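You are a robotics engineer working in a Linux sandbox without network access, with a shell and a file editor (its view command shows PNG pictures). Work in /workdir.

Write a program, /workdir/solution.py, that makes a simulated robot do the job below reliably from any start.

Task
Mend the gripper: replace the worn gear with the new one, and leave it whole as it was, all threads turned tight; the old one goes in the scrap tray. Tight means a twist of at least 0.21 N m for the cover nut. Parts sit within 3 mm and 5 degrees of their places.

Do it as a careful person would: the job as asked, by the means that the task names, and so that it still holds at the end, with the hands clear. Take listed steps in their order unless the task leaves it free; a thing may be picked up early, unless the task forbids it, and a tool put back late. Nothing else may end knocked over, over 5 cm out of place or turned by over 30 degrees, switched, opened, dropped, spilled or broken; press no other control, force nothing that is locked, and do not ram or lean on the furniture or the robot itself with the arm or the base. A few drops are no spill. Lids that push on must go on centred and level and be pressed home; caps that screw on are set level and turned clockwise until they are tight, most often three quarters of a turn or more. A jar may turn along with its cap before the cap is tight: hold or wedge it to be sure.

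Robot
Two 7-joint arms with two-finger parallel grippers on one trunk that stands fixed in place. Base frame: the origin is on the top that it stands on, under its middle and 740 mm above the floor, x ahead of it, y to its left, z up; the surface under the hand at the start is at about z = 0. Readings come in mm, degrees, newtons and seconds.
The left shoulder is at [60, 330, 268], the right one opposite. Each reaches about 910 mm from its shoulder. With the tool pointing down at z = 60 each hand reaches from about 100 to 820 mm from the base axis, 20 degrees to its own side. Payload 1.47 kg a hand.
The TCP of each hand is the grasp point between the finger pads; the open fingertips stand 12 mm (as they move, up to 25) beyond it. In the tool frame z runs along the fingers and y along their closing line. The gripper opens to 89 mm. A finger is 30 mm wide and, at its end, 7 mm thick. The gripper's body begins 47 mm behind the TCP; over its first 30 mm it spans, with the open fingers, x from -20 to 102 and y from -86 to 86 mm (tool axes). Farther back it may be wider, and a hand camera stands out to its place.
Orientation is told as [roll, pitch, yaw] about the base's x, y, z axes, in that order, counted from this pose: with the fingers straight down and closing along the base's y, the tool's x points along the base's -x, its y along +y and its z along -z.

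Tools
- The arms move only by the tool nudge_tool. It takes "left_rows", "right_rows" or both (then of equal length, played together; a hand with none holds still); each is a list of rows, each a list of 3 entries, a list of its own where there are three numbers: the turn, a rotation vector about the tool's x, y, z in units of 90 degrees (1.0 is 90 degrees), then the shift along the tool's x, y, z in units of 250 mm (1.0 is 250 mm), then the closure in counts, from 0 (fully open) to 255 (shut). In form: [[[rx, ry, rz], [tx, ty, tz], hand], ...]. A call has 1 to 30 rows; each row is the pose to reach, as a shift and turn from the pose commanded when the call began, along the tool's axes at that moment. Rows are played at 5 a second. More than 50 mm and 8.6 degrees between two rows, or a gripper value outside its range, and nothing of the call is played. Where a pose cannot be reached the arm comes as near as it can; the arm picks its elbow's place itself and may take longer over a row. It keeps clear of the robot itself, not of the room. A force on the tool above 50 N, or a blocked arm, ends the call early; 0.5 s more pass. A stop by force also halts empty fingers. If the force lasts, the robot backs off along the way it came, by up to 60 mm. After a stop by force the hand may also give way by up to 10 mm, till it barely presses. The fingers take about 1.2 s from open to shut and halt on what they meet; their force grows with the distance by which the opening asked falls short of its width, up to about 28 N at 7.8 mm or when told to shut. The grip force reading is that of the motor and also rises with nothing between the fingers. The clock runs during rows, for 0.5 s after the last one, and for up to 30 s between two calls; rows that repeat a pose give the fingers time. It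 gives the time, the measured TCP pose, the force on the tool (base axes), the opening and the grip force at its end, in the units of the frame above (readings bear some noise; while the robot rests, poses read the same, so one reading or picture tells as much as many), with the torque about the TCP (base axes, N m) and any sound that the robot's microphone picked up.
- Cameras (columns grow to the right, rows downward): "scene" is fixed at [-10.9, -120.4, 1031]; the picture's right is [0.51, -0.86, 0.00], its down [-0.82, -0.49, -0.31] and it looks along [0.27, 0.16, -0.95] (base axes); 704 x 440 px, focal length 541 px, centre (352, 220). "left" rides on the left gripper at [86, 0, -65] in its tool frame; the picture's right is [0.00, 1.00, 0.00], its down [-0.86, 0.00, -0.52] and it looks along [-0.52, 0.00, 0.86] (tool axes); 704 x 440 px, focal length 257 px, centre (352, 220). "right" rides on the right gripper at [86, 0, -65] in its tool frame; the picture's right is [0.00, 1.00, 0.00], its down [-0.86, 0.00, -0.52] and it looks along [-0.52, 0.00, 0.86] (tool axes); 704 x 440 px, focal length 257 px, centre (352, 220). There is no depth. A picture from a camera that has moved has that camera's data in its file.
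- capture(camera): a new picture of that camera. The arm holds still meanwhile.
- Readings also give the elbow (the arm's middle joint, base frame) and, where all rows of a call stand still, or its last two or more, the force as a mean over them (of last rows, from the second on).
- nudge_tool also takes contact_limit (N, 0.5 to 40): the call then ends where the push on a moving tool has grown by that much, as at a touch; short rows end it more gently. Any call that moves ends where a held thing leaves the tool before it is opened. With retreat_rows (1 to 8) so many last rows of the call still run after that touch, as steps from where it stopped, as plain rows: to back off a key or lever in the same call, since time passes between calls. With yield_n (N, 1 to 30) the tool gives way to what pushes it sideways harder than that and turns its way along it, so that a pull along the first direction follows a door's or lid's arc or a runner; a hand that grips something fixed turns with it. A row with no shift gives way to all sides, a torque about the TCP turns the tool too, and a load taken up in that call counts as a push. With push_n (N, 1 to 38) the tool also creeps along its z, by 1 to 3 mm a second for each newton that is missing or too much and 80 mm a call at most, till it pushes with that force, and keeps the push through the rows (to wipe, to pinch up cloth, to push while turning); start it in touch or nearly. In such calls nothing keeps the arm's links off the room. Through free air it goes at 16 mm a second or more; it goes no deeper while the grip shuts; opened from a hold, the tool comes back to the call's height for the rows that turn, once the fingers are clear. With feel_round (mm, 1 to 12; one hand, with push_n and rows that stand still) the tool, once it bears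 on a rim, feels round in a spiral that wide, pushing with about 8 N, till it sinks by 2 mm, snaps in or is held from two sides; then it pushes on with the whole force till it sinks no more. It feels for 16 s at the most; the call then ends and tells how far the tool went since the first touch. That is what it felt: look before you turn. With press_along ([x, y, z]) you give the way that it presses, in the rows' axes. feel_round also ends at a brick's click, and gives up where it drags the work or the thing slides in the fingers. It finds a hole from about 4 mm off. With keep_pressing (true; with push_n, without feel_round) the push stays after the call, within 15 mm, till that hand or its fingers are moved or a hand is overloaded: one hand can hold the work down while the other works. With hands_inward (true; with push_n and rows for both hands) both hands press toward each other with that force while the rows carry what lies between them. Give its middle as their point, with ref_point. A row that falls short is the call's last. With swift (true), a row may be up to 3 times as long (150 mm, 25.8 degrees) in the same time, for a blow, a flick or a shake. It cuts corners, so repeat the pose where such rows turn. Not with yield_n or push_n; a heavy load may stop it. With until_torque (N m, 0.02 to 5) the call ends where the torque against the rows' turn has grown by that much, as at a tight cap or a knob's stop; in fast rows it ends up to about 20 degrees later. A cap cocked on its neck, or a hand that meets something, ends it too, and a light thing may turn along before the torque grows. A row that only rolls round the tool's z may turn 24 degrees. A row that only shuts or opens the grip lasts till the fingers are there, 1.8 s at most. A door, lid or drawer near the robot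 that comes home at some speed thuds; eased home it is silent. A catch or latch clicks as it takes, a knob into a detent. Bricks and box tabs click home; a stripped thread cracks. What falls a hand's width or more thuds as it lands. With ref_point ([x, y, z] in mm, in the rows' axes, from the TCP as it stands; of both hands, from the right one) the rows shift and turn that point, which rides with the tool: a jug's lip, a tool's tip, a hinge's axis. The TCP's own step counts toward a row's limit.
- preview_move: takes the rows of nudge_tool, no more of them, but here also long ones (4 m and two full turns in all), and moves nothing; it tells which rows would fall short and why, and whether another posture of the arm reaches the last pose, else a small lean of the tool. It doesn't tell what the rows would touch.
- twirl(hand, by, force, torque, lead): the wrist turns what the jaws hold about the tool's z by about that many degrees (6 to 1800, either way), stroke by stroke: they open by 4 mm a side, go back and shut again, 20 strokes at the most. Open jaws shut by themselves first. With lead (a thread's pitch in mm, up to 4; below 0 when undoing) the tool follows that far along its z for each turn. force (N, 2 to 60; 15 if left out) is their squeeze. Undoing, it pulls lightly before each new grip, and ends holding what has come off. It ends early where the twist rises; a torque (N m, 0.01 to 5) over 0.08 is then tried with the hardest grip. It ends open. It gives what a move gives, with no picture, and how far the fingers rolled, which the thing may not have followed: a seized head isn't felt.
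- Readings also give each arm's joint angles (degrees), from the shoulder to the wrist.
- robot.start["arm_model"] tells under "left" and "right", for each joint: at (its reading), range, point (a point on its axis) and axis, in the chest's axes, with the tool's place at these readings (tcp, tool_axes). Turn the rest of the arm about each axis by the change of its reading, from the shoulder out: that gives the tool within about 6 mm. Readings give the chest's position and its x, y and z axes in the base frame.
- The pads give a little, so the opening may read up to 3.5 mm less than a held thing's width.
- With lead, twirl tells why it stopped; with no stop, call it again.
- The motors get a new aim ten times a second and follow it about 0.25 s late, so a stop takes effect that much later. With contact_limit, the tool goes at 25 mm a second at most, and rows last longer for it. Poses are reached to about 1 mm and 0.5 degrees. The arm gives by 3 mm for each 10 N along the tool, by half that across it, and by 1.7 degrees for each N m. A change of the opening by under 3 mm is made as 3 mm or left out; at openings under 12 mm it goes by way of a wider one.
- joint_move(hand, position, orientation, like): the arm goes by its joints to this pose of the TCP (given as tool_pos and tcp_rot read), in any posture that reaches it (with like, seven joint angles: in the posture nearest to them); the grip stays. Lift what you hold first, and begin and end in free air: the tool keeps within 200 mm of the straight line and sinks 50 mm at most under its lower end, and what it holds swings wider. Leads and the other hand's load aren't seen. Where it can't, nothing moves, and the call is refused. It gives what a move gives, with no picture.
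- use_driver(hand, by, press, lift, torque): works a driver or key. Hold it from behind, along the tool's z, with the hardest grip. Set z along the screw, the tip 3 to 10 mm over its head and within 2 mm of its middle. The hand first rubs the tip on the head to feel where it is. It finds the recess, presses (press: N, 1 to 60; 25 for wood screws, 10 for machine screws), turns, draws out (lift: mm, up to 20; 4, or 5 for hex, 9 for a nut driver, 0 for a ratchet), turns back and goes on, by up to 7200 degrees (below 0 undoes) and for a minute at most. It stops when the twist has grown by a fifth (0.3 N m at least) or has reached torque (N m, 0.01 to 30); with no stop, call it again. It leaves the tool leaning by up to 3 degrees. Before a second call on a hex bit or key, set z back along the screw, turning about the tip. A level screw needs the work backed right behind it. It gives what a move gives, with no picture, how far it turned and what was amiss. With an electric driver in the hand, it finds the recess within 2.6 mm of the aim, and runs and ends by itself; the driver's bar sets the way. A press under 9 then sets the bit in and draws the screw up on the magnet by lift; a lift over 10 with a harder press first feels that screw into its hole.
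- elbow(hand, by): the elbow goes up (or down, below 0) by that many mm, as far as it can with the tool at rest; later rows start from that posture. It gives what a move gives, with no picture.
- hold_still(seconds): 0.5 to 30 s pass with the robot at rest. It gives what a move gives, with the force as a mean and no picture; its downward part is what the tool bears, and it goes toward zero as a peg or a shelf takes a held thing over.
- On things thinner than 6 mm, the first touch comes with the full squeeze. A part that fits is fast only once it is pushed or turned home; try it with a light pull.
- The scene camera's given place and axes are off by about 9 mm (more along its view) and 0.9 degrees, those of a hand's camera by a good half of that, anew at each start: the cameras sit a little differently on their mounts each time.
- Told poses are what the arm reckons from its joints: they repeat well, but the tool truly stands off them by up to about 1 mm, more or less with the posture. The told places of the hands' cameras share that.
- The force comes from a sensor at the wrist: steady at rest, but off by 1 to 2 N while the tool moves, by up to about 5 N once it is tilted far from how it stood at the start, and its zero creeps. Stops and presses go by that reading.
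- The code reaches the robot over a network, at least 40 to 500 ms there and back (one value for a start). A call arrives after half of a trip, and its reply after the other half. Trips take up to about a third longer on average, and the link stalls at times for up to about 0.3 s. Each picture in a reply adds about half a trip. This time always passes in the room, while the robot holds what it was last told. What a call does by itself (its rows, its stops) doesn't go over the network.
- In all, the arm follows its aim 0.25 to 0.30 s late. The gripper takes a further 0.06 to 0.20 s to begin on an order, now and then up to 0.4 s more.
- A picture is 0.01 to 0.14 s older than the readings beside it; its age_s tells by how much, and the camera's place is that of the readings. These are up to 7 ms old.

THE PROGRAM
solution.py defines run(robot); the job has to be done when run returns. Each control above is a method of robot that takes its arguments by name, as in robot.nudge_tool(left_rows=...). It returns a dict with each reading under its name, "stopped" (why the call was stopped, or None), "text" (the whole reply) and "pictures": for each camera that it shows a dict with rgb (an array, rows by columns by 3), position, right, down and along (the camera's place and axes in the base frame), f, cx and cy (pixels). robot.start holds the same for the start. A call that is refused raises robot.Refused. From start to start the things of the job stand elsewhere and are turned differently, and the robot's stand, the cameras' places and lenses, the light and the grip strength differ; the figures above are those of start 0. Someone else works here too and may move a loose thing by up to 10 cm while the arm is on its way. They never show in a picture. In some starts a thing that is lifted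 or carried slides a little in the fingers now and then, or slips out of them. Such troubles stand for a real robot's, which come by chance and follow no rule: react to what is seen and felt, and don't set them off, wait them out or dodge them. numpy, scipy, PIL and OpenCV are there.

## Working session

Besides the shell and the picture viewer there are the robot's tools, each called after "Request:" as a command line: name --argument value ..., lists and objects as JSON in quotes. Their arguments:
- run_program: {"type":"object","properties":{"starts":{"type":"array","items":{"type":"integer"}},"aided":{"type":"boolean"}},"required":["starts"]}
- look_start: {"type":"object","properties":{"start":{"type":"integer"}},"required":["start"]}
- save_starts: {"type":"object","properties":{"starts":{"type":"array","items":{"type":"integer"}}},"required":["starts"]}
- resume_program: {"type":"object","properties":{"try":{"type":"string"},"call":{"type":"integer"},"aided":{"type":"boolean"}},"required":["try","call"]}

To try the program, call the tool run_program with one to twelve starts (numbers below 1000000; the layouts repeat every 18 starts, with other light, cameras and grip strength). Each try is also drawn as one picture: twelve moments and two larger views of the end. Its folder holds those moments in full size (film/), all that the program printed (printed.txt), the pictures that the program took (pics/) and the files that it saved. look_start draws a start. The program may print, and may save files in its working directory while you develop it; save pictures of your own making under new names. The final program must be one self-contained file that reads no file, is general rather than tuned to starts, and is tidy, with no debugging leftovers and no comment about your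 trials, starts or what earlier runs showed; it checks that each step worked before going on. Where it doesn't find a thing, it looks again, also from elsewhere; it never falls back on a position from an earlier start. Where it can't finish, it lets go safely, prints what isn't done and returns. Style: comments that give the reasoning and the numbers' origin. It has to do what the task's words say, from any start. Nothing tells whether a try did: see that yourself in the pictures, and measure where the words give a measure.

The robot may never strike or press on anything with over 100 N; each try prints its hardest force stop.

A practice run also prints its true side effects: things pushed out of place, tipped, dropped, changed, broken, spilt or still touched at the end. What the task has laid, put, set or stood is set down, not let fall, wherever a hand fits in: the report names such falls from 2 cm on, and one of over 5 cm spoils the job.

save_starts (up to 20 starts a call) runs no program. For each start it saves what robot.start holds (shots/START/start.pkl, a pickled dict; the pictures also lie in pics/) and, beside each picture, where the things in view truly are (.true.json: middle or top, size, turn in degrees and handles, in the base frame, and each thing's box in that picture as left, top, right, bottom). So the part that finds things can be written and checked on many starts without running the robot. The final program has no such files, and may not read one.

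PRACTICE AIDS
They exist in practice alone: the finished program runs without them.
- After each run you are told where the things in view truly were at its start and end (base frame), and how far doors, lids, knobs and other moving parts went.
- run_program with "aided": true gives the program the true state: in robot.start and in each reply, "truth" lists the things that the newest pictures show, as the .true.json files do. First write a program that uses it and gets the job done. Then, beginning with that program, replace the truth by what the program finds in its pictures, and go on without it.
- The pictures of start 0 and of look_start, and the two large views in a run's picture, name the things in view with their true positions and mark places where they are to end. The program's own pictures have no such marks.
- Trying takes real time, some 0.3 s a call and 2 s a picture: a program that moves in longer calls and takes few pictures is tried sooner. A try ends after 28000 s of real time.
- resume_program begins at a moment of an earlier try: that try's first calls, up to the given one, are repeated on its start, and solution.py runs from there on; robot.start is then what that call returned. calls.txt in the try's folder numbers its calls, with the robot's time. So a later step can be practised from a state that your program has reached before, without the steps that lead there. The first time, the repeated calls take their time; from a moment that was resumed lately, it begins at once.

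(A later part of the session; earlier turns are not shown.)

```bash
cd /workdir; cat > dev/lg.sh <<'E'
#!/bin/bash
# lg.sh run from to [width]
awk -v a=$2 -v b=$3 '$1>=a && $1<=b' /workdir/runs/$1/log.txt | sed -E -e "s/\{'hand': '(right|left)', //" -e 's/ +/ /g' -e 's/; the commanded pose.*//' -e 's/the force on the tool changed by as much as was asked/CONTACT/' -e 's/stopped in row ([0-9]+) \((right|left) hand\)/stop@\1/' | cut -c1-${4:-230}
E
chmod +x dev/lg.sh; dev/lg.sh 016_start1 45 60 330; echo; grep -E "< (lower|insert|is_tight|grip|reach_for False)|> (insert|bring|lay_down)|feel_round|short" runs/016_start{0,16}/log.txt | sed -E -e 's/ +/ /g' -e 's/runs.016_start//' -e 's/.log.txt//' -e "s/\{.*\} p .* q \[[^]]*\]//" | cut -c1-130 | grep -v "grip True"
```

```text
 45 323.5 . nudge r 23r p [279.1, -31.0, 85.9] [-0.2, 0.0, -126.0] w 41.6 F [0.3, -0.2, -0.2] Tz 0.01 q [28, -5, 26, 148, 4, 36, -3] 
 46 392.2 . twirl r 0r 'by': -1800, 'force': 40, 'lead': -1.0} p [278.5, -30.2, 88.8] [-0.5, -0.2, 23.9] w 42.0 F [0.4, -0.2, -0.2] Tz 0.01 q [36, -5, 18, 148, 2, 37, -151] fingers rolled: -870.0 | strokes: 6
 46 392.2 > centre_on_nut (second nut,62.00,59.83) 
 47 397.5 . nudge r 23r p [278.4, -30.2, 87.9] [0.0, 0.0, -125.9] w 42.0 F [0.2, -0.2, -0.1] Tz 0.01 q [28, -5, 27, 148, 4, 36, -3] 
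 48 435.3 . twirl r 0r 'by': -1800, 'force': 40, 'lead': -1.0} p [278.4, -30.3, 93.8] [0.0, -0.1, 24.1] w 28.0 F [0.2, -0.2, -0.5] Tz 0.01 q [37, -6, 18, 148, 3, 38, -152] fingers rolled: -510.0 | strokes: 4 | stopped: it has come off its thread and is still held
 48 435.3 > note_grip (right,second nut,[278.4 -30.3 65.6 0. 0. 0. ]) 
 48 435.3 > lift_out (right,77.00) 
 49 437.0 . nudge r 5r {'contact_limit': 15} p [278.2, -30.9, 105.0] [0.0, -0.1, 24.1] w 28.0 F [0.0, -0.2, -0.7] Tz 0.01 q [37, -8, 17, 147, 3, 40, -153] 
 49 437.0 > check_grip (right) 
 50 437.0 TRUE new gear [153, 227, 11] z0 y8 t0; gripper cover [322, -74, 60] z50 y-45 t0; cover nut [277, -31, 85] z77 y43 t0; cover nut [420, -172, 8] z0 y-109 t0
 50 437.0 fit (shot50) ['NUT'] [279.74 -30.13 76.54 -0.56 0.62 -0. ] d [ 1.54 0.77 -0.26 -0.56 0.62 0. ] sup 0.75 
 50 437.0 < check_grip shot50
 50 437.0 > lay_down (right) 
 50 437.0 > free_spot (second nut,right,0.00) 
 50 437.0 < free_spot [224. 22.]
 50 437.0 > carry (right,[224. 22.],245.03,0.00) 
 51 438.4 . nudge r 2r p [278.4, -30.9, 112.6] [0.0, -0.1, 24.1] w 28.0 F [0.1, 0.0, -0.6] Tz 0.0 q [37, -9, 17, 147, 4, 41, -153] 
 52 443.3 . nudge r 21r p [224.4, 21.7, 112.2] [0.0, 0.0, -114.7] w 28.0 F [0.1, -0.1, -0.7] Tz 0.01 q [31, -6, 34, 143, 5, 42, -4] 
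 52 443.3 > lower (right,0) 
 53 447.2 . nudge r 16r {'contact_limit': 5} p [224.4, 22.4, 40.3] [0.0, -0.1, -115.2] w 0.0 F [0.2, -0.2, 0.1] Tz 0.01 q [31, 8, 33, 146, -9, 28, 6] stop@16: CONTACT
 53 447.2 ! lower Dropped()
 53 447.2 ! lay_down Dropped()
 53 447.2 ! unscrew Dropped()
 53 447.2 ! mend Dropped()

0: 33 226.2 > lay_down (right) 
0: 38 240.7 < lower 1.30
0: 56 495.9 > lay_down (right) 
0: 61 509.8 < lower 1.10
0: 71 525.3 > lay_down (right) 
0: 75 535.4 < lower 0.84
0: 93 565.9 < lower 0.84
0: 98 574.1 > bring_near (new gear) 
0: 114 606.9 > lay_down (left,20.90) 
0: 118 615.2 < lower 0.20
0: 130 638.7 < grip False
0: 132 639.8 > bring_near (new gear) 
0: 141 657.7 > lay_down (left,6.42) 
0: 145 665.3 < lower -0.09
0: 156 685.8 > insert (0,39.00,59.00,-0.39) 
0: 163 698.1 < lower -0.44
0: 163 698.1 < insert True
0: 172 709.9 > insert (0,50.00,71.00,0.00) 
0: 179 720.9 < lower 8.06
0: 180 727.1 . nudge r 2r  the right tool went since the first touch: [-0.5, -1.0, -9.0] | stopped in row 2 (right hand): it sank 
0: 180 727.1 < insert True
0: 189 738.9 > insert (-62.00,61.00,71.00,0.00) 
0: 196 748.5 < lower -0.14
0: 196 748.5 < insert True
0: 201 823.7 < is_tight False
0: 206 899.1 < is_tight False
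0: 211 922.1 < is_tight True
0: 220 933.5 > insert (62.00,61.00,71.00,0.00) 
0: 227 943.2 < lower -0.34
0: 227 943.2 < insert True
0: 233 1020.1 < is_tight False
0: 239 1098.0 < is_tight False
0: 244 1117.1 < is_tight False
0: 249 1136.6 < is_tight False
0: 254 1156.0 < is_tight True
16: 36 231.5 > lay_down (right) 
16: 41 247.3 < lower 0.70
16: 57 475.4 > lay_down (right) 
16: 61 486.1 < lower 1.60
16: 71 503.0 > lay_down (right) 
16: 75 513.8 < lower 0.54
16: 93 548.1 < lower 0.64
16: 98 557.1 > bring_near (new gear) 
16: 114 593.8 > lay_down (left,0.00) 
16: 119 610.5 < lower -0.00
16: 130 632.9 > insert (0,39.00,59.00,0.50) 
16: 137 646.9 < lower -0.64
16: 137 646.9 < insert True
16: 146 660.5 > insert (0,50.00,71.00,0.00) 
16: 153 674.1 < lower -0.34
16: 153 674.1 < insert True
16: 162 687.3 > insert (-62.00,61.00,71.00,0.00) 
16: 169 697.2 < lower 11.16
16: 170 715.5 . nudge r 2r  the right tool went since the first touch: [-2.0, -2.6, -0.5]
16: 170 715.5 < insert True
16: 175 792.2 < is_tight False
16: 180 868.6 < is_tight False
16: 185 889.9 < is_tight True
16: 194 902.6 > insert (62.00,61.00,71.00,0.00) 
16: 201 913.8 < lower 8.06
16: 202 920.0 . nudge r 2r  the right tool went since the first touch: [0.1, 0.3, -0.1] | stopped in row 2 (right hand): it sank a
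16: 202 920.0 < insert True
16: 208 998.2 < is_tight False
16: 214 1077.2 < is_tight False
16: 219 1097.5 < is_tight False
16: 224 1117.2 < is_tight True
```

```bash
cd /workdir; ls; ls dev; wc -l dev/p*.py; cat dev/build.sh; cat dev/p1_base.py
```

```text
dev
pics
runs
shots
solution.py
start0
build.sh
fit0.py
kin.py
last.sh
lg.sh
lib0.py
mont.py
off.py
old.py
p1_base.py
p2_vision.py
p3_hand.py
p4_job.py
p9_debug.py
   84 dev/p1_base.py
  258 dev/p2_vision.py
  146 dev/p3_hand.py
  476 dev/p4_job.py
   70 dev/p9_debug.py
 1034 total
#!/bin/bash
# build.sh [clean]
cd /workdir/dev; cat p1_base.py p2_vision.py p3_hand.py p4_job.py > ../solution.py
[ "$1" = clean ] || cat p9_debug.py >> ../solution.py
python3 -m py_compile ../solution.py && wc -l ../solution.py; rm -rf ../__pycache__
"""Mend the rack gripper: nuts off, cover off, worn gear into the scrap tray, new gear
into mesh, cover on, nuts tight.

All places come from the hand cameras: a thing is spotted by its colour, then a wire model
of it is fitted to the edges in the picture. The same fit calibrates each camera's mount.
Lengths are in mm and angles in degrees. The parts' sizes and colours were measured in
calibrated hand-camera pictures.
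"""
import itertools
import math

import cv2
import numpy as np
from scipy.spatial.transform import Rotation


class GiveUp(Exception):
    """The job cannot be carried on; the text says why."""


class Dropped(Exception):
    """The held part has left the fingers."""


# ---------------------------------------------------------------------------- geometry

def from_rotvec(degrees):
    return Rotation.from_rotvec(degrees, degrees=True).as_matrix()


def to_rotvec(matrix):
    return Rotation.from_matrix(matrix).as_rotvec(degrees=True)


def rot_z(angle):
    return from_rotvec([0, 0, angle])


def wrap(angle, period=360.0):
    return (angle + period / 2) % period - period / 2


def bearing(vector):
    return math.degrees(math.atan2(vector[1], vector[0]))


def apart(a, b):
    """Level distance between two places."""
    return math.hypot(a[0] - b[0], a[1] - b[1])


def at_height(place, z):
    return np.array([place[0], place[1], z], float)


# A thing's pose is [x, y, z, tilt about x, tilt about y, yaw] of the middle of its foot.

def level_pose(place, z=0.0, yaw=0.0):
    return np.array([place[0], place[1], z, 0, 0, yaw], float)


def axes_of(pose):
    return from_rotvec([pose[3], pose[4], 0]) @ rot_z(pose[5])


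def pose_of(place, axes):
    normal = axes[:, 2]
    tilt = np.degrees([-normal[1], normal[0]])          # good for the small tilts of a grip
    return np.r_[place, tilt, bearing(axes[:, 0])]


def tilt_of(pose):
    return math.hypot(pose[3], pose[4])


DOWN = np.diag([-1.0, 1.0, -1.0])       # the tool's axes at roll = pitch = yaw = 0
UP = np.array([0.0, 0.0, 1.0])
FULL_OPENING = 88.8


def tip_reach(opening):
    """How far the fingertips stand beyond the TCP; measured by touching the table."""
    return float(np.interp(opening, [0, 19, 33, 54, 70, 89], [25, 25, 24.5, 21.9, 18.5, 12.1]))
```

```bash
cd /workdir; cat dev/p2_vision.py
```

```text
# ---------------------------------------------------------------------------- wire models

# What sets an edge's inner side off from its outer side, as weights of red, green, blue.
ANY, TEAL, YELLOW = (0, 0, 0), (-1, 0, 1), (1, 0, -1)


def ring(radius, count=24, middle=(0, 0)):
    """A shape is an array of points on its rim, each with the outward direction."""
    angles = np.arange(count) * 2 * np.pi / count
    outward = np.c_[np.cos(angles), np.sin(angles)]
    return np.c_[middle + radius * outward, outward]


def polygon(corners, spacing):
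    """The shape with these corners, given counter-clockwise."""
    rows = []
    for a, b in zip(np.array(corners, float), np.roll(corners, -1, axis=0)):
        length = np.linalg.norm(b - a)
        count = max(1, round(length / spacing))
        rows += [[*(a + (b - a) * (k + 0.5) / count), (b - a)[1] / length, (a - b)[0] / length]
                 for k in range(count)]
    return np.array(rows)


def rectangle(x0, x1, y0, y1, spacing=6.0):
    return polygon([(x0, y0), (x1, y0), (x1, y1), (x0, y1)], spacing)


def toothed_wheel():
    """Twelve teeth of module 2.5, one of them along x."""
    flank = [(11.7, 2.0), (14.8, 1.8), (17.4, 0.7)]
    tooth = [(r, -half) for r, half in flank] + flank[::-1]
    return polygon([rot_z(30 * k)[:2, :2] @ point for k in range(12) for point in tooth], 3.0)


def outline(shape, z, colour=ANY, facing=0):
    """Edge samples: point, outward direction, colour, and whether the wall under the edge
    must face the camera (1), face away (-1) or may do either."""
    n = len(shape)
    return np.c_[shape[:, :2], np.full(n, z), shape[:, 2:], np.zeros(n),
                 np.tile(colour, (n, 1)), np.full(n, facing)]


def silhouette(shape, foot, top, colour):
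    """A slab ends at its foot on the camera's side and at its top on the far side."""
    return np.vstack([outline(shape, foot, colour, 1), outline(shape, top, colour, -1)])


class Model:
    """Edges to fit, and boxes (low corner, high corner) that may hide them."""

    def __init__(self, edges, boxes=()):
        self.edges = np.vstack(edges)
        self.boxes = np.array(boxes, float).reshape(-1, 2, 3)

    def joined(self, other, offset):
        edges = other.edges + np.r_[offset, np.zeros(7)]
        return Model([self.edges, edges], [*self.boxes, *(other.boxes + offset)])


# The parts' walls mirror what is near them, so only the edges of their top faces are used.
NUT = Model([outline(ring(13.8, 32), 15.8, YELLOW), outline(ring(3.6, 8), 16)])
COVER = Model([outline(rectangle(-38, 38, -73, 73), 5, TEAL), outline(ring(18), 21)],
              [[(-17, -17, 5), (17, 17, 20)]])
GEAR = Model([outline(toothed_wheel(), 10), outline(ring(9), 22), outline(ring(4.5, 12), 22)],
             [[(-8.5, -8.5, 10), (8.5, 8.5, 21)]])

# The fixture's frame has its origin on the table under the gear's pin, x towards the motor
# and y along the two studs.
GEAR_SEAT, PIN_TOP = 39.0, 59.0
COVER_SEAT, NUT_SEAT, THREAD_START, STUD_TOP = 50.0, 55.0, 61.0, 71.0
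STUDS = (-62.0, 62.0)
FIXTURE_EXTENT = np.array([(-106, -90), (100, 90)])
FIXTURE_TOP = 76.0
PLATE = Model([silhouette(rectangle(-95, 100, -90, 90), 0, 8, YELLOW)],
              [[(-39, -74, 8), (39, 74, 54)],           # housing
               [(38, -36, 8), (78, 36, 74)],            # motor
               [(76, -42, 8), (90, 42, 78)],            # its bracket
               [(-106, -56, 8), (-38, 56, 55)]])        # jaws and their rail
# The jaws stand here when a gear with a tooth along x meshes with both racks.
JAWS = (-44.0, 44.0)
JAW = Model([outline(rectangle(-104, -56, -5.8, 5.8, 3.0), 56.2)])
PITCH_RADIUS = 15.0
WHOLE = PLATE.joined(COVER, (0, 0, COVER_SEAT))
for stud, jaw in zip(STUDS, JAWS):
    WHOLE = WHOLE.joined(NUT, (0, stud, NUT_SEAT)).joined(JAW, (0, jaw, 0))


# ---------------------------------------------------------------------------- pictures

# Top views share one grid: rows run along the base's x, columns along its y.
GRID_CORNER, GRID_STEP, GRID_SHAPE = np.array([-100.0, -900.0]), 2.0, (520, 900)
GRID = GRID_CORNER + GRID_STEP * np.dstack(np.indices(GRID_SHAPE))


def cell_of(place):
    index = np.round((np.asarray(place)[..., :2] - GRID_CORNER) / GRID_STEP).astype(int)
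    index = np.clip(index, 0, np.array(GRID_SHAPE) - 1)
    return index[..., 0], index[..., 1]


# Colours are told by two tints, log(green / red) and log(green / blue), less those of the
# table. That takes out shadows and the camera's colour cast. Measured: table within 0.06
# (its glare down to -0.15, -0.07), grey (-0.24, -0.08), teal (0.85, -0.22),
# brass (-0.4, 0.5), brown (-0.7, 0.3), red (-1.4, 0).
COLOURS = {
    "table": lambda a, b: (a > -0.16) & (a < 0.14) & (abs(b) < 0.11),
    "grey": lambda a, b: (a < -0.17) & (a > -0.36) & (b < 0.03) & (b > -0.2),
    "teal": lambda a, b: (a > 0.25) & (b < -0.08),
    "brass": lambda a, b: (a < -0.2) & (a > -1.0) & (b > 0.1),
    "red": lambda a, b: (a < -0.85) & (b < 0.3),
}


def hidden(eye, points, boxes):
    """Which of the points the boxes hide from the eye."""
    rays = (points - eye)[:, None, None] + 1e-9
    cuts = (boxes - eye)[None] / rays
    enter, leave = cuts.min(axis=2).max(axis=2), cuts.max(axis=2).min(axis=2)
    return ((enter < leave) & (enter < 0.995) & (leave > 0)).any(axis=1)


def finger_boxes(opening):
    """Pads, their holders and the links, in the tool's frame, with a millimetre to spare."""
    tip, half = tip_reach(opening), opening / 2
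    one = [[(-16, half - 0.5, tip - 25), (16, half + 10, tip + 1)],
           [(-18, half - 0.5, tip - 45), (18, half + 16, tip - 20)],
           [(-20, min(half, 35) - 1, -70), (20, 90, tip - 38)]]
    return np.concatenate([one, np.multiply(one, (1, -1, 1))])


class Shot:
    """A picture of a hand's camera, with the tool's pose at that time."""

    def __init__(self, hand):
        picture = hand.robot.capture(camera=hand.side)["pictures"][hand.side]
        self.hand, self.p, self.R, self.opening = hand, hand.p, hand.R, hand.opening
        self.f = picture["f"]
        self.centre = np.array([picture["cx"], picture["cy"]]) - 0.5    # pixel 0 is centred on 0.5
        self.rgb = cv2.GaussianBlur(np.float32(picture["rgb"]), (0, 0), 0.6)
        self.screens = [(self.p, self.R, finger_boxes(self.opening))]

    def camera(self, mount=None):
        """Its place and its axes (right, down, along) in the base frame."""
        mount = self.hand.mount if mount is None else mount
        return (self.p + self.R @ (self.hand.camera_place + mount[:3]),
                self.R @ self.hand.camera_axes @ from_rotvec(mount[3:]))

    def project(self, points, mount=None):
        eye, axes = self.camera(mount)
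        rays = (points - eye) @ axes
        return self.centre + self.f * rays[..., :2] / np.maximum(rays[..., 2:], 1.0)

    def mask(self, colour, z):
        """Where that colour lies on the grid, if it lies at height z."""
        log = np.log(cv2.GaussianBlur(self.rgb, (0, 0), 0.8) + 6)
        a, b = log[..., 1] - log[..., 0], log[..., 1] - log[..., 2]
        lit = self.rgb.max(axis=2) > 22             # darker pixels are mostly grain
        if self.hand.table_tint is None:
            green = lit & (a > 0.12) & (a < 0.45) & (b > 0) & (b < 0.3)
            self.hand.table_tint = np.median(a[green]), np.median(b[green])
        found = lit & COLOURS[colour](a - self.hand.table_tint[0], b - self.hand.table_tint[1])
        pixels = self.project(np.dstack([GRID, np.full(GRID_SHAPE, z)]))
        return cv2.remap(np.uint8(found), np.float32(np.clip(pixels, -9, 9999)), None, cv2.INTER_NEAREST)

    def blobs(self, colour, z, size, slack=0.25):
        """Level poses of the patches of that colour and about that size (width, length)."""
        mask = cv2.morphologyEx(self.mask(colour, z), cv2.MORPH_CLOSE, np.ones((3, 3), np.uint8))
        poses = []
        for contour in cv2.findContours(mask, cv2.RETR_EXTERNAL, cv2.CHAIN_APPROX_SIMPLE)[0]:
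            corners = GRID_CORNER + GRID_STEP * cv2.boxPoints(cv2.minAreaRect(contour))[:, ::-1]
            sides = sorted(np.diff(corners[:3], axis=0), key=np.linalg.norm)
            if np.all(abs(np.linalg.norm(sides, axis=1) - size) < 5 + slack * np.array(size)):
                poses.append(level_pose(corners.mean(axis=0), 0, bearing(sides[0])))
        return poses

    def trace(self, model, pose, mount=None):
        """The model's edges in view: their samples, pixels and outward directions there."""
        axes, eye = axes_of(pose), self.camera(mount)[0]
        edges = model.edges
        points, outward = edges[:, :3] @ axes.T + pose[:3], edges[:, 3:6] @ axes.T
        pixels = self.project(points, mount)
        along = self.project(points + 0.1 * np.cross(axes[:, 2], outward), mount) - pixels
        across = along[:, ::-1] * (1, -1) / (np.linalg.norm(along, axis=1)[:, None] + 1e-9)
        across *= np.sign(((self.project(points + 0.1 * outward, mount) - pixels) * across).sum(axis=1))[:, None]
        # The gripper's body fills the picture's lowest 25 rows.
        seen = np.all((pixels > 4) & (pixels < 2 * self.centre - (4, 25)), axis=1)
        seen &= edges[:, 9] * ((eye - points) * outward).sum(axis=1) >= 0
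        for place, frame, boxes in [(pose[:3], axes, model.boxes), *self.screens]:
            seen &= ~hidden((eye - place) @ frame, (points - place) @ frame, boxes)
        return edges[seen], pixels[seen], across[seen]

    def contrast(self, edges, pixels, across, offsets):
        """The step in colour over one pixel at these offsets across each edge, relative to
        the brightness there, so that edges in the hand's shadow count too."""
        def colours(shift):
            spots = pixels[:, None] + (offsets[:, None] + shift) * across[:, None]
            sideways = across[:, None, ::-1] * (0.7, -0.7)
            return sum(cv2.remap(self.rgb, np.float32(spots + k * sideways), None, cv2.INTER_CUBIC,
                                 borderMode=cv2.BORDER_REPLICATE) for k in (-1, 0, 1)) / 3
        inner, outer = colours(-0.5), colours(0.5)
        weights = edges[:, None, 6:9]
        step = np.where(weights.any(axis=2), ((inner - outer) * weights).sum(axis=2),
                        np.linalg.norm(inner - outer, axis=2))
        return step / (inner.mean(axis=(1, 2)) + 20)[:, None]

    def match(self, model, pose, mount, reach):
        """For each edge sample in view, the strongest edge within reach (pixels).
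        Gives the samples that have one, its pixel and direction, and the number in view."""
        edges, pixels, across = self.trace(model, pose, mount)
        if not len(edges):
            return edges, pixels, across, 0
        offsets = np.arange(-reach - 0.5, reach + 0.6, 0.5)
        score = self.contrast(edges, pixels, across, offsets)
        best, rows = score[:, 1:-1].argmax(axis=1) + 1, np.arange(len(edges))
        before, peak, after = (score[rows, best + k] for k in (-1, 0, 1))
        good = (peak >= before) & (peak >= after) & (peak > 0.05)       # grain stays under 0.04
        offset = offsets[best] + 0.25 * (before - after) / np.minimum(before - 2 * peak + after, -1e-9)
        return edges[good], (pixels + offset[:, None] * across)[good], across[good], len(edges)


def fit(shots, model, pose, spread, reaches=(3, 2, 1.5), mount_spread=np.zeros(6)):
    """Moves the model onto the pictures' edges, looking for them within ever smaller reaches.
    The spreads say how far the pose and the camera's mount may be off; 0 holds a value fast.
    Gives the pose, the mount and the share of the edges in view that lie within 0.7 pixels."""
    first, spread = np.r_[pose, shots[0].hand.mount], np.r_[spread, mount_spread]
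    free = np.flatnonzero(spread)
    values = first.copy()

    def misses(values):
        axes = axes_of(values)
        return np.concatenate([
            ((shot.project(edges[:, :3] @ axes.T + values[:3], values[6:]) - pixels) * across).sum(axis=1)
            for shot, (edges, pixels, across, _) in zip(shots, matches)])

    for reach in reaches:
        matches = [shot.match(model, values[:6], values[6:], reach) for shot in shots]
        miss = misses(values)
        slopes = np.stack([(misses(values + 1e-3 * np.eye(12)[i]) - miss) / 1e-3 for i in free], axis=1)
        # The edges' errors are not independent; together they weigh like errors of one pixel.
        stiffness, step = spread[free] ** -2.0, np.zeros(len(free))
        for scale in np.geomspace(reach / 2, max(0.3, reach / 12), 6):
            weights = 1 / (1 + ((miss + slopes @ step) / scale) ** 2)       # stray edges fade out
            step = -np.linalg.solve(slopes.T @ (weights[:, None] * slopes) + np.diag(stiffness),
                                    slopes.T @ (weights * miss) + stiffness * (values - first)[free])
        values[free] += step
    in_view = sum(match[3] for match in matches)
    return values[:6], values[6:], np.sum(abs(misses(values)) < 0.7) / max(in_view, 20)


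def best_of(shot, model, poses):
    """The pose whose edges show the most contrast: a start for a fit among look-alike edges."""
    def strength(pose):
        edges, pixels, across = shot.trace(model, pose)
        return np.minimum(shot.contrast(edges, pixels, across, np.zeros(1)), 0.3).mean() if len(edges) else 0
    return max(poses, key=strength)
```

```bash
cd /workdir; cat dev/p3_hand.py
```

```text
# ---------------------------------------------------------------------------- the arms

# Level reach from the shoulder with the tool upright, from the arm's model with a margin.
# Nearer than that the elbow is folded; each degree of lean then gains 4.3 mm.
NEAR, FAR, GAIN_BY_LEAN, MOST_LEAN = 235.0, 670.0, 4.3, 32.0
ROLL_RANGE = 140.0                      # of the last joint's 175; the elbow's drift takes the rest
SHUT = 255


class Hand:
    """One arm, moved in base coordinates."""

    def __init__(self, robot, side):
        self.robot, self.side = robot, side
        self.sign = 1 if side == "left" else -1
        start = robot.start
        self.shoulder = (np.array(start["chest position"]) + np.array(start["chest axes"]).T
                         @ start["arm_model"][side]["point"][0])
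        self.closure, self.held = 0, None
        self.read(start)
        self.aim_p, self.aim_R = self.p, self.R
        picture = start["pictures"][side]
        self.camera_place = self.R.T @ (picture["position"] - self.p)
        told_axes = np.c_[picture["right"], picture["down"], picture["along"]]
        self.camera_axes = Rotation.from_matrix(self.R.T @ told_axes).as_matrix()
        self.mount = np.zeros(6)        # the camera's true shift and turn from that told place
        self.table_tint = None

    def read(self, reply):
        """Takes a reply's readings. Gives why its call stopped, or None."""
        self.p = np.array(reply[self.side + "_tool_pos"], float)
        angles = reply[self.side + "_tcp_rot"]
        self.R = Rotation.from_euler("xyz", angles, degrees=True).as_matrix() @ DOWN
        self.yaw = float(angles[2])
        self.torque = np.array(reply[self.side + "_wrist_torque"], float)
        self.opening = float(reply[self.side + "_gripper_width"])
        joints = reply[self.side + "_joint angles"]
        self.swivel, self.roll = float(joints[2]), float(joints[6])
        return reply.get("stopped")

    def reaches(self, place, lean=0.0):
        """Also for an array of places. Near the other shoulder the arm would have to duck."""
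        own, other = (np.linalg.norm(place[..., :2] - self.shoulder[:2] * (1, k), axis=-1) for k in (1, -1))
        return (own >= NEAR - GAIN_BY_LEAN * lean) & (own <= FAR) & (other >= 210)

    def lean_for(self, place):
        return float(np.clip((NEAR - apart(place, self.shoulder)) / GAIN_BY_LEAN, 0, MOST_LEAN))

    def facing(self, place):
        """The yaw with the camera beyond the place: the last joint is then in mid range,
        and a lean takes the wrist straight away from the shoulder."""
        return bearing(place[:2] - self.shoulder[:2]) + 180

    def turn_to(self, place, yaw):
        """The turn to that yaw which suits the last joint, and that joint's angle after it."""
        swing = wrap(self.facing(place) - self.facing(self.p))
        roll = wrap(self.roll + self.sign * (yaw - self.yaw - swing))
        return self.sign * (roll - self.roll) + swing, roll

    def play(self, poses, **options):
        """One call through these poses. Gives why it stopped, or None."""
        rows = [[(to_rotvec(self.aim_R.T @ R) / 90).tolist(), (self.aim_R.T @ (p - self.aim_p) / 250).tolist(),
                 self.closure] for p, R in poses]
        stopped = self.read(self.robot.nudge_tool(**{self.side + "_rows": rows}, **options))
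        # Rows count from the commanded pose, which is never told. The measured one is off it
        # by half a millimetre of stick and slip, so only a part of a small error is believed.
        place, axes = poses[-1]
        trust = 1.0 if stopped or np.linalg.norm(self.p - place) > 1.5 else 0.35
        self.aim_p = place + trust * (self.p - place)
        self.aim_R = axes @ from_rotvec(trust * to_rotvec(axes.T @ self.R))
        if self.held and self.opening < self.held.width / 3:
            raise Dropped()
        return stopped

    def follow(self, places, yaw=None, lean=None, step=35.0, **options):
        """Along straight lines through the places, by step a row, taking up the yaw and the
        lean (about the fingers' closing line) on the way. Gives why it stopped, or None."""
        first_yaw = bearing(self.aim_R[:, 1]) - 90
        turn = 0.0 if yaw is None else self.turn_to(places[-1], yaw)[0] + wrap(self.yaw - first_yaw)
        tilt = to_rotvec((rot_z(first_yaw) @ DOWN).T @ self.aim_R)
        change = np.zeros(3) if lean is None else (0, -lean, 0) - tilt
        corners = np.array([self.aim_p, *places], float)
        lengths = np.r_[0, np.cumsum(np.linalg.norm(np.diff(corners, axis=0), axis=1) + 1e-6)]
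        # A row may turn by 8.6 degrees at the most.
        count = math.ceil(max(lengths[-1] / step, (abs(turn) + np.linalg.norm(change)) / 7))
        poses = [(np.array([np.interp(share * lengths[-1], lengths, axis) for axis in corners.T]),
                  rot_z(first_yaw + share * turn) @ DOWN @ from_rotvec(tilt + share * change))
                 for share in np.arange(1, count + 1) / count]
        for first in range(0, count, 24):               # 24 rows stay under half a turn
            chunk = poses[first:first + 24]
            stopped = self.play(chunk + chunk[-1:], **options)      # the arm lags by over a row
            if stopped:
                return stopped
            place, axes = chunk[-1]
            if np.linalg.norm(place - self.p) > 10 or np.linalg.norm(to_rotvec(axes.T @ self.R)) > 1.5:
                return "the arm fell short"
        return None

    def shift(self, rise, **options):
        """Straight up or down. Gives why it stopped, or None."""
        return self.follow([self.aim_p + rise * UP], **options)

    def use(self, control, **arguments):
        """Calls a control that moves the arm by itself."""
        reply = control(hand=self.side, **arguments)
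        self.read(reply)
        self.aim_p, self.aim_R = self.p, self.R
        return reply

    def go(self, places, yaw=None, lean=None, step=35.0):
        """A move through free air; if it is stopped, one more try at a creeping pace."""
        if self.follow(places, yaw, lean, step):
            rest = [at_height(self.p, max(self.p[2], *(p[2] for p in places))), *places[-2:]]
            stopped = self.follow(rest, yaw, lean, 5.0, contact_limit=15)
            if stopped:
                raise GiveUp(f"the {self.side} arm's way is not free ({stopped})")

    def travel(self, place, yaw=None, lean=0.0):
        """Up, across and down, so that the hand crosses at the greater of the two heights."""
        top = max(self.p[2], place[2])
        if top > self.p[2] + 3:
            self.go([at_height(self.p, top)])
        self.go([at_height(place, top), place], yaw, lean)
        if abs(self.swivel) > 70:       # an elbow that has sagged sideways could sweep the table
            self.use(self.robot.elbow, by=200)

    def stay(self, **options):
        return self.play([(self.aim_p, self.aim_R)] * 2, **options)

    def open(self, opening):
        self.held, self.closure = None, round(SHUT * (1 - opening / FULL_OPENING))
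        self.stay()

    def shut(self):
        self.closure = SHUT
        self.stay()

    def twirl(self, **arguments):
        """Gives why it stopped (an empty text for no stop) and how far the fingers rolled."""
        self.held = None
        reply = self.use(self.robot.twirl, **arguments)
        stopped = reply["stopped"] or ""
        self.closure = SHUT if "still held" in stopped else round(SHUT * (1 - self.opening / FULL_OPENING))
        return stopped, abs(float(reply["fingers rolled"]))
```

```bash
cd /workdir; sed -n 1,330p dev/p4_job.py
```

```text
# ---------------------------------------------------------------------------- the job

HIGH = 380.0                    # TCP height well above the leaflet, the tallest thing (265)
LOOK_UP = 115.0                 # TCP above a part's foot for a close look; clears the fixture too
CARRY_LOW = 38.0                # a carried part's foot clears the tray's rim (30) ...
CARRY_HIGH = FIXTURE_TOP + 8    # ... and the fixture only where it has to
TRAY_FLOOR = 4.0
TIGHT = 0.26                    # N m: the 0.21 asked for, and the wrist sensor's error
THREAD_PITCH = 1.0
ATTEMPTS = 5


class Thing:
    """Something loose, with the pose where it was last seen or put."""

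    def __init__(self, name, colour, size, height):
        self.name, self.colour, self.size, self.height = name, colour, size, height
        self.radius = math.hypot(*size) / 2 if size[0] != size[1] else size[0] / 2
        self.pose = None


class Part(Thing):
    """Gripped by something round, `width` across, with the fingertips `tip` above its foot.
    It looks the same after a turn by `period`."""

    def __init__(self, name, colour, size, height, model, width, tip, period):
        super().__init__(name, colour, size, height)
        self.model, self.width, self.period = model, width, period
        self.grip_height = tip + tip_reach(width)
        self.in_hand = None             # its place and axes in the tool's frame


def make_gear(name, colour):
    return Part(name, colour, (35, 35), 8, GEAR, width=18, tip=12, period=30)


def make_nut(name):
    return Part(name, "brass", (28, 28), 12, NUT, width=27.5, tip=3.5, period=None)


class Job:
    def __init__(self, robot):
        self.hands = [Hand(robot, "left"), Hand(robot, "right")]
        self.main = self.helper = self.fixture = None
        self.table = np.zeros(GRID_SHAPE, np.uint8)     # where bare table has been seen
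        self.tray = Thing("scrap tray", "red", (100, 130), 22)
        self.cover = Part("cover", "teal", (76, 146), 5, COVER, width=36, tip=7.5, period=180)
        self.worn, self.new = make_gear("worn gear", "brass"), make_gear("new gear", "grey")
        self.nuts = [make_nut("first nut"), make_nut("second nut")]
        self.things = [self.tray, self.cover, self.worn, self.new, *self.nuts]

    # ------------------------------------------------------------------------ places

    def on_fixture(self, y, z, turn=0.0):
        return level_pose(self.fixture[:3] + rot_z(self.fixture[5]) @ (0, y, 0), self.fixture[2] + z,
                          self.fixture[5] + turn)

    def from_fixture(self, places):
        """Level distance from the fixture's outline; 0 within it."""
        local = (np.asarray(places)[..., :2] - self.fixture[:2]) @ rot_z(self.fixture[5])[:2, :2]
        return np.linalg.norm(local - np.clip(local, *FIXTURE_EXTENT), axis=-1)

    def room(self, but):
        """For each grid cell, the distance to anything but bare table and that one thing."""
        free = cv2.morphologyEx(self.table, cv2.MORPH_CLOSE, np.ones((5, 5), np.uint8))
        room = np.minimum(cv2.distanceTransform(free, cv2.DIST_L2, 5) * GRID_STEP, self.from_fixture(GRID))
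        for thing in self.things:
            if thing is not but and thing.pose is not None:
                room = np.minimum(room, np.linalg.norm(GRID - thing.pose[:2], axis=2) - thing.radius)
        return room

    def free_spot(self, part, hand, lean=0.0):
        """Bare table for the part and the open fingers, near to it and to the fixture."""
        def distance(place):
            return np.linalg.norm(GRID - place[:2], axis=2)
        good = self.room(part) > max(part.radius + 15, 48)
        good &= hand.reaches(GRID, lean)
        good &= cv2.erode(np.uint8(self.main.reaches(GRID)), np.ones((21, 21), np.uint8)) > 0
        good &= distance(self.rest_spot(self.helper)) > 260     # two hands' widths
        good &= GRID[..., 0] > 180                              # the forearm clears the trunk's post
        # The camera stands out by 115 mm, and the leaflet is right behind the fixture.
        good &= (GRID - self.fixture[:2]) @ rot_z(self.fixture[5])[:2, 0] < 20
        if not good.any():
            raise GiveUp(f"there is no room to lay down the {part.name}")
        cost = np.where(good, distance(hand.p) + distance(self.fixture), np.inf)
        return GRID.reshape(-1, 2)[cost.argmin()]

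    def rest_spot(self, hand):
        """High up and far from the fixture, but well within the table: walls stand at its edges."""
        contours = cv2.findContours(self.table, cv2.RETR_EXTERNAL, cv2.CHAIN_APPROX_SIMPLE)[0]
        edge = np.float32(GRID_CORNER + GRID_STEP * cv2.convexHull(max(contours, key=cv2.contourArea))[..., ::-1])

        def merit(spot):
            inside = cv2.pointPolygonTest(edge, (spot[0], spot[1]), True)
            return apart(spot, self.fixture) - 5 * max(0, 150 - inside)
        return max((at_height(hand.shoulder + rot_z(angle) @ (290, 0, 0), HIGH) for angle in range(-40, 41, 5)),
                   key=merit)

    def rest(self, hand):
        spot = self.rest_spot(hand)
        hand.travel(spot, hand.facing(spot) - hand.sign * 130)      # the camera on the robot's side

    def stance(self, hand, thing):
        """Yaw and lean for gripping a thing where it lies."""
        place, lean = thing.pose[:3], hand.lean_for(thing.pose)
        if lean > 0 or thing is self.tray or self.from_fixture(place) == 0:
            return hand.facing(place), lean
        room = self.room(thing)

        def merit(turn):
            axes = rot_z(hand.facing(place) + turn) @ DOWN
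            camera, *fingers = room[cell_of(place + np.array([(100, 0, 0), (0, 30, 0), (0, -30, 0)]) @ axes.T)]
            return min(camera, 20) + 4 * min(*fingers, 15) - abs(turn) / 10
        return hand.facing(place) + max(range(-120, 121, 15), key=merit), 0.0

    # ------------------------------------------------------------------------ looking

    def survey(self):
        """Finds the fixture, the tray and the new gear from high up, and shares out the work."""
        # Both hands start near these spots, from which they see the table's whole width.
        for x, y, turn in ((260, 190, 135), (260, 190, 45), (300, 260, -45)):
            for hand in self.hands:
                spot = np.array([x, hand.sign * y, HIGH])
                hand.travel(spot, hand.facing(spot) - hand.sign * turn)
            shots = [Shot(hand) for hand in self.hands]
            for shot in shots:
                self.table |= shot.mask("table", 0)
            if self.fixture is None:
                self.fixture = self.spot_fixture(shots)
            for thing in (self.tray, self.new):
                for shot in shots:
                    if thing.pose is None:
                        thing.pose = self.spot(shot, thing)
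            if all(pose is not None for pose in (self.fixture, self.tray.pose, self.new.pose)):
                break
        else:
            raise GiveUp("the gripper, the tray or the new gear is not to be seen")

        def margin(hand):
            distances = [apart(self.on_fixture(stud, 0), hand.shoulder) for stud in STUDS]
            return min(min(distances) - NEAR, FAR - max(distances), FAR - apart(self.tray.pose, hand.shoulder))
        self.helper, self.main = sorted(self.hands, key=margin)
        if margin(self.main) < 0:
            raise GiveUp("neither arm reaches both the gripper and the tray")

    def spot_fixture(self, shots):
        """The leaflet shows it too, but only the real one fits the model at its true size."""
        fits = [fit([shot], WHOLE, pose + (0, 0, 0, 0, 0, turn), (15, 15, 10, 2, 2, 6), (14, 8, 4, 2, 1.5))
                for shot in shots for pose in shot.blobs("teal", COVER_SEAT + 5, self.cover.size)
                for turn in (0, 180)]
        pose, _, support = max(fits, key=lambda result: result[2], default=(None, None, 0))
        return level_pose(pose, 0, pose[5]) if support > 0.6 else None

    def calibrate(self, hand, model, views):
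        """Turning the hand over the fixture moves the camera's error round, but not the
        fixture: so one fit to all the views gives both. Gives the fixture's pose."""
        shots = []
        for y, z, turn in views:
            place = self.on_fixture(y, z)[:3]
            hand.travel(place, hand.facing(place) + hand.sign * turn)
            shots.append(Shot(hand))
            self.table |= shots[-1].mask("table", 0)
        # The told camera places are off by about 5 mm and half a degree.
        pose, hand.mount, support = fit(shots, model, self.fixture, (10, 10, 0.5, 0, 0, 3),
                                        (24, 16, 8, 4, 2, 1.5, 1.5), (6, 6, 6, 1, 1, 1))
        if support < 0.5:
            raise GiveUp(f"the {hand.side} camera's pictures do not fit the gripper")
        return pose

    def measure(self, shot, part, pose, slack=0.0):
        """The pose of a part that stands level within slack of that pose, and the fit's support."""
        if part.period == 30:           # one tooth looks like the next: try all phases first
            shifts = np.arange(-slack, slack + 1, 1.5)
            pose = best_of(shot, part.model, [pose + (x, y, 0, 0, 0, turn) for x, y, turn
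                                              in itertools.product(shifts, shifts, range(-15, 15, 5))])
        reaches = (2, 1.5, 1.5) if part.period == 30 else (3 + 2 * slack, 4, 2, 1.5)
        pose, _, support = fit([shot], part.model, pose, (5, 5, 0, 0, 0, 8 if part.period else 0), reaches)
        return pose, support

    def spot(self, shot, thing):
        """The thing's pose on the table, from that picture; None if it is not there."""
        others = [other for other in self.things if other is not thing and other.pose is not None]
        poses = [pose for pose in shot.blobs(thing.colour, thing.height, thing.size)
                 if all(apart(pose, other.pose) > 15 for other in others)
                 and min(apart(pose, hand.shoulder) for hand in self.hands) < FAR]
        if thing.pose is not None:
            poses.sort(key=lambda pose: apart(pose, thing.pose))
        for pose in poses:
            if thing is self.tray:
                return pose
            pose, support = self.measure(shot, thing, pose, 3.0)
            if support > 0.55:
                return pose
        return None

    def find(self, hand, thing):
        """Looks at a thing from close by till it is where the hand expects it, since others
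        move things. Gives False if it has got out of this hand's reach."""
        misses = 0
        for _ in range(8):
            if not hand.reaches(thing.pose, MOST_LEAN):
                return False
            yaw, lean = self.stance(hand, thing)
            rise, turn = ((0, 0), (120, 0), (120, 100), (220, -100))[misses]
            hand.travel(at_height(thing.pose, LOOK_UP + rise), yaw + turn, 0.0 if turn else lean)
            pose = self.spot(Shot(hand), thing)
            if pose is None:
                misses += 1
                if misses == 4:
                    break
                continue
            settled = misses == 0 and apart(pose, thing.pose) < 15
            thing.pose, misses = pose, 0
            if settled:
                return True
        raise GiveUp(f"the {thing.name} is not to be found")

    def held_pose(self, hand):
        place, axes = hand.held.in_hand
        return pose_of(hand.p + hand.R @ place, hand.R @ axes)

    def note_grip(self, hand, part, pose):
        hand.held, part.pose = part, None
        part.in_hand = hand.R.T @ (pose[:3] - hand.p), hand.R.T @ axes_of(pose)

    # ------------------------------------------------------------------------ handling

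    def reach_for(self, hand, part, yaw, lean=0.0):
        """Brings the open fingers round the part. Gives False if they meet something."""
        # Leaning, a finger's lower corner drops by half its width times the sine.
        tip = part.grip_height - tip_reach(part.width) + 13 * math.sin(math.radians(lean))
        along = rot_z(yaw) @ DOWN @ from_rotvec([0, -lean, 0])[:, 2]
        place = part.pose[:3] + tip * UP - tip_reach(part.width) * along
        hand.open(part.width + 20)
        hand.go([place + 30 * UP], yaw, lean, step=20)
        return not hand.follow([place], yaw, lean, step=5, contact_limit=8)

    def grip(self, hand, part, yaw, lean=0.0):
        """Gives whether the fingers hold the part."""
        if self.reach_for(hand, part, yaw, lean):
            hand.shut()
            if -4 < hand.opening - part.width < 2:      # the pads give by up to 3.5 mm
                centred = part.pose[:3] - hand.R[:, 1] * ((part.pose[:3] - hand.p) @ hand.R[:, 1])
                self.note_grip(hand, part, np.r_[centred, part.pose[3:]])
                self.check_grip(hand)
                return True
        self.let_go(hand, part)
        return False

    def check_grip(self, hand):
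        shot = Shot(hand)
        part = hand.held
        fit([shot], part.model, self.held_pose(hand), (3, 3, 2, 3, 3, 5 if part.period else 0), (4, 2, 1.5))
        return shot

    def let_go(self, hand, part):
        hand.open(part.width + 20)
        hand.go([at_height(hand.p, max(LOOK_UP, hand.p[2] + 45))], step=20)

    def pick(self, part):
        """The main hand takes a part from the table, upright. What it cannot reach so is
        first laid within its reach."""
        for _ in range(ATTEMPTS):
            if not (self.main.reaches(part.pose) and self.find(self.main, part) and self.main.reaches(part.pose)):
                self.bring_near(part)
            elif self.grip(self.main, part, self.main.yaw):
                return
        raise GiveUp(f"the {part.name} cannot be gripped")

    def bring_near(self, part):
        hand = self.main if apart(part.pose, self.main.shoulder) < NEAR else self.helper
        if hand is self.helper:
            self.rest(self.main)
            if not hand.mount.any():
                self.calibrate(hand, PLATE, ((0, 200, -90), (0, 140, 0), (0, 140, 90)))
        if not self.find(hand, part):
            raise GiveUp(f"the {part.name} is out of reach")
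        yaw, lean = self.stance(hand, part)
        if self.grip(hand, part, yaw, lean):
            self.lay_down(hand, lean)
        if hand is self.helper:
            self.rest(hand)

    def lift_out(self, hand, foot):
        """Straight up, and gently: the part may bind on its pin or studs."""
        rise = self.fixture[2] + foot - self.held_pose(hand)[2]
        if hand.shift(rise, step=3, contact_limit=15):
            raise GiveUp(f"the {hand.held.name} is stuck")

    def carry(self, hand, spot, yaw, lean=0.0):
        """Takes the held part over that spot, no higher than it must be, lest it fall far."""
        offset = hand.p[2] - self.held_pose(hand)[2]
        line = np.linspace(hand.p[:2], spot[:2], 41)
        over = np.flatnonzero(self.from_fixture(line) < max(hand.held.radius, 30) + 8)
        way = [(line[0], CARRY_LOW), (line[-1], CARRY_LOW)]
        if len(over):
            first, last = over[0], over[-1]
            way = [(line[first], CARRY_HIGH), (line[last], CARRY_HIGH)]
            if first > 0:
                way = [(line[0], CARRY_LOW), (line[first], CARRY_LOW)] + way
            if last < len(line) - 1:
                way += [(line[-1], CARRY_HIGH if apart(line[last], spot) < 40 else CARRY_LOW)]
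        way = [at_height(place, foot + offset) for place, foot in way]
        hand.go(way[:1], step=15)
        hand.go(way[1:], yaw, lean, step=20)

    def lower(self, hand, foot):
        """Down till the held part touches. Gives how far above that height its foot is then."""
        def gap():
            return self.held_pose(hand)[2] - foot
        if gap() < 26 or not hand.shift(10 - gap(), step=5, contact_limit=5):
            hand.shift(-5 - gap(), step=2, contact_limit=3.5)
        return gap()

    def lay_down(self, hand, lean=0.0):
        """Sets the held part on bare table."""
        part = hand.held
        for _ in range(ATTEMPTS):
            spot = self.free_spot(part, hand, lean)
            keep_yaw = lean == 0 and abs(hand.turn_to(spot, hand.yaw)[1]) < 100
            self.carry(hand, spot, hand.yaw if keep_yaw else hand.facing(spot), lean)
            if self.lower(hand, 0) < 6:
                pose = self.held_pose(hand)
                part.pose = level_pose(pose, 0, pose[5])
                self.let_go(hand, part)
                return
            self.table[np.linalg.norm(GRID - spot, axis=2) < part.radius + 20] = 0      # taken since
        raise GiveUp(f"the {part.name} finds no bare table")
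```

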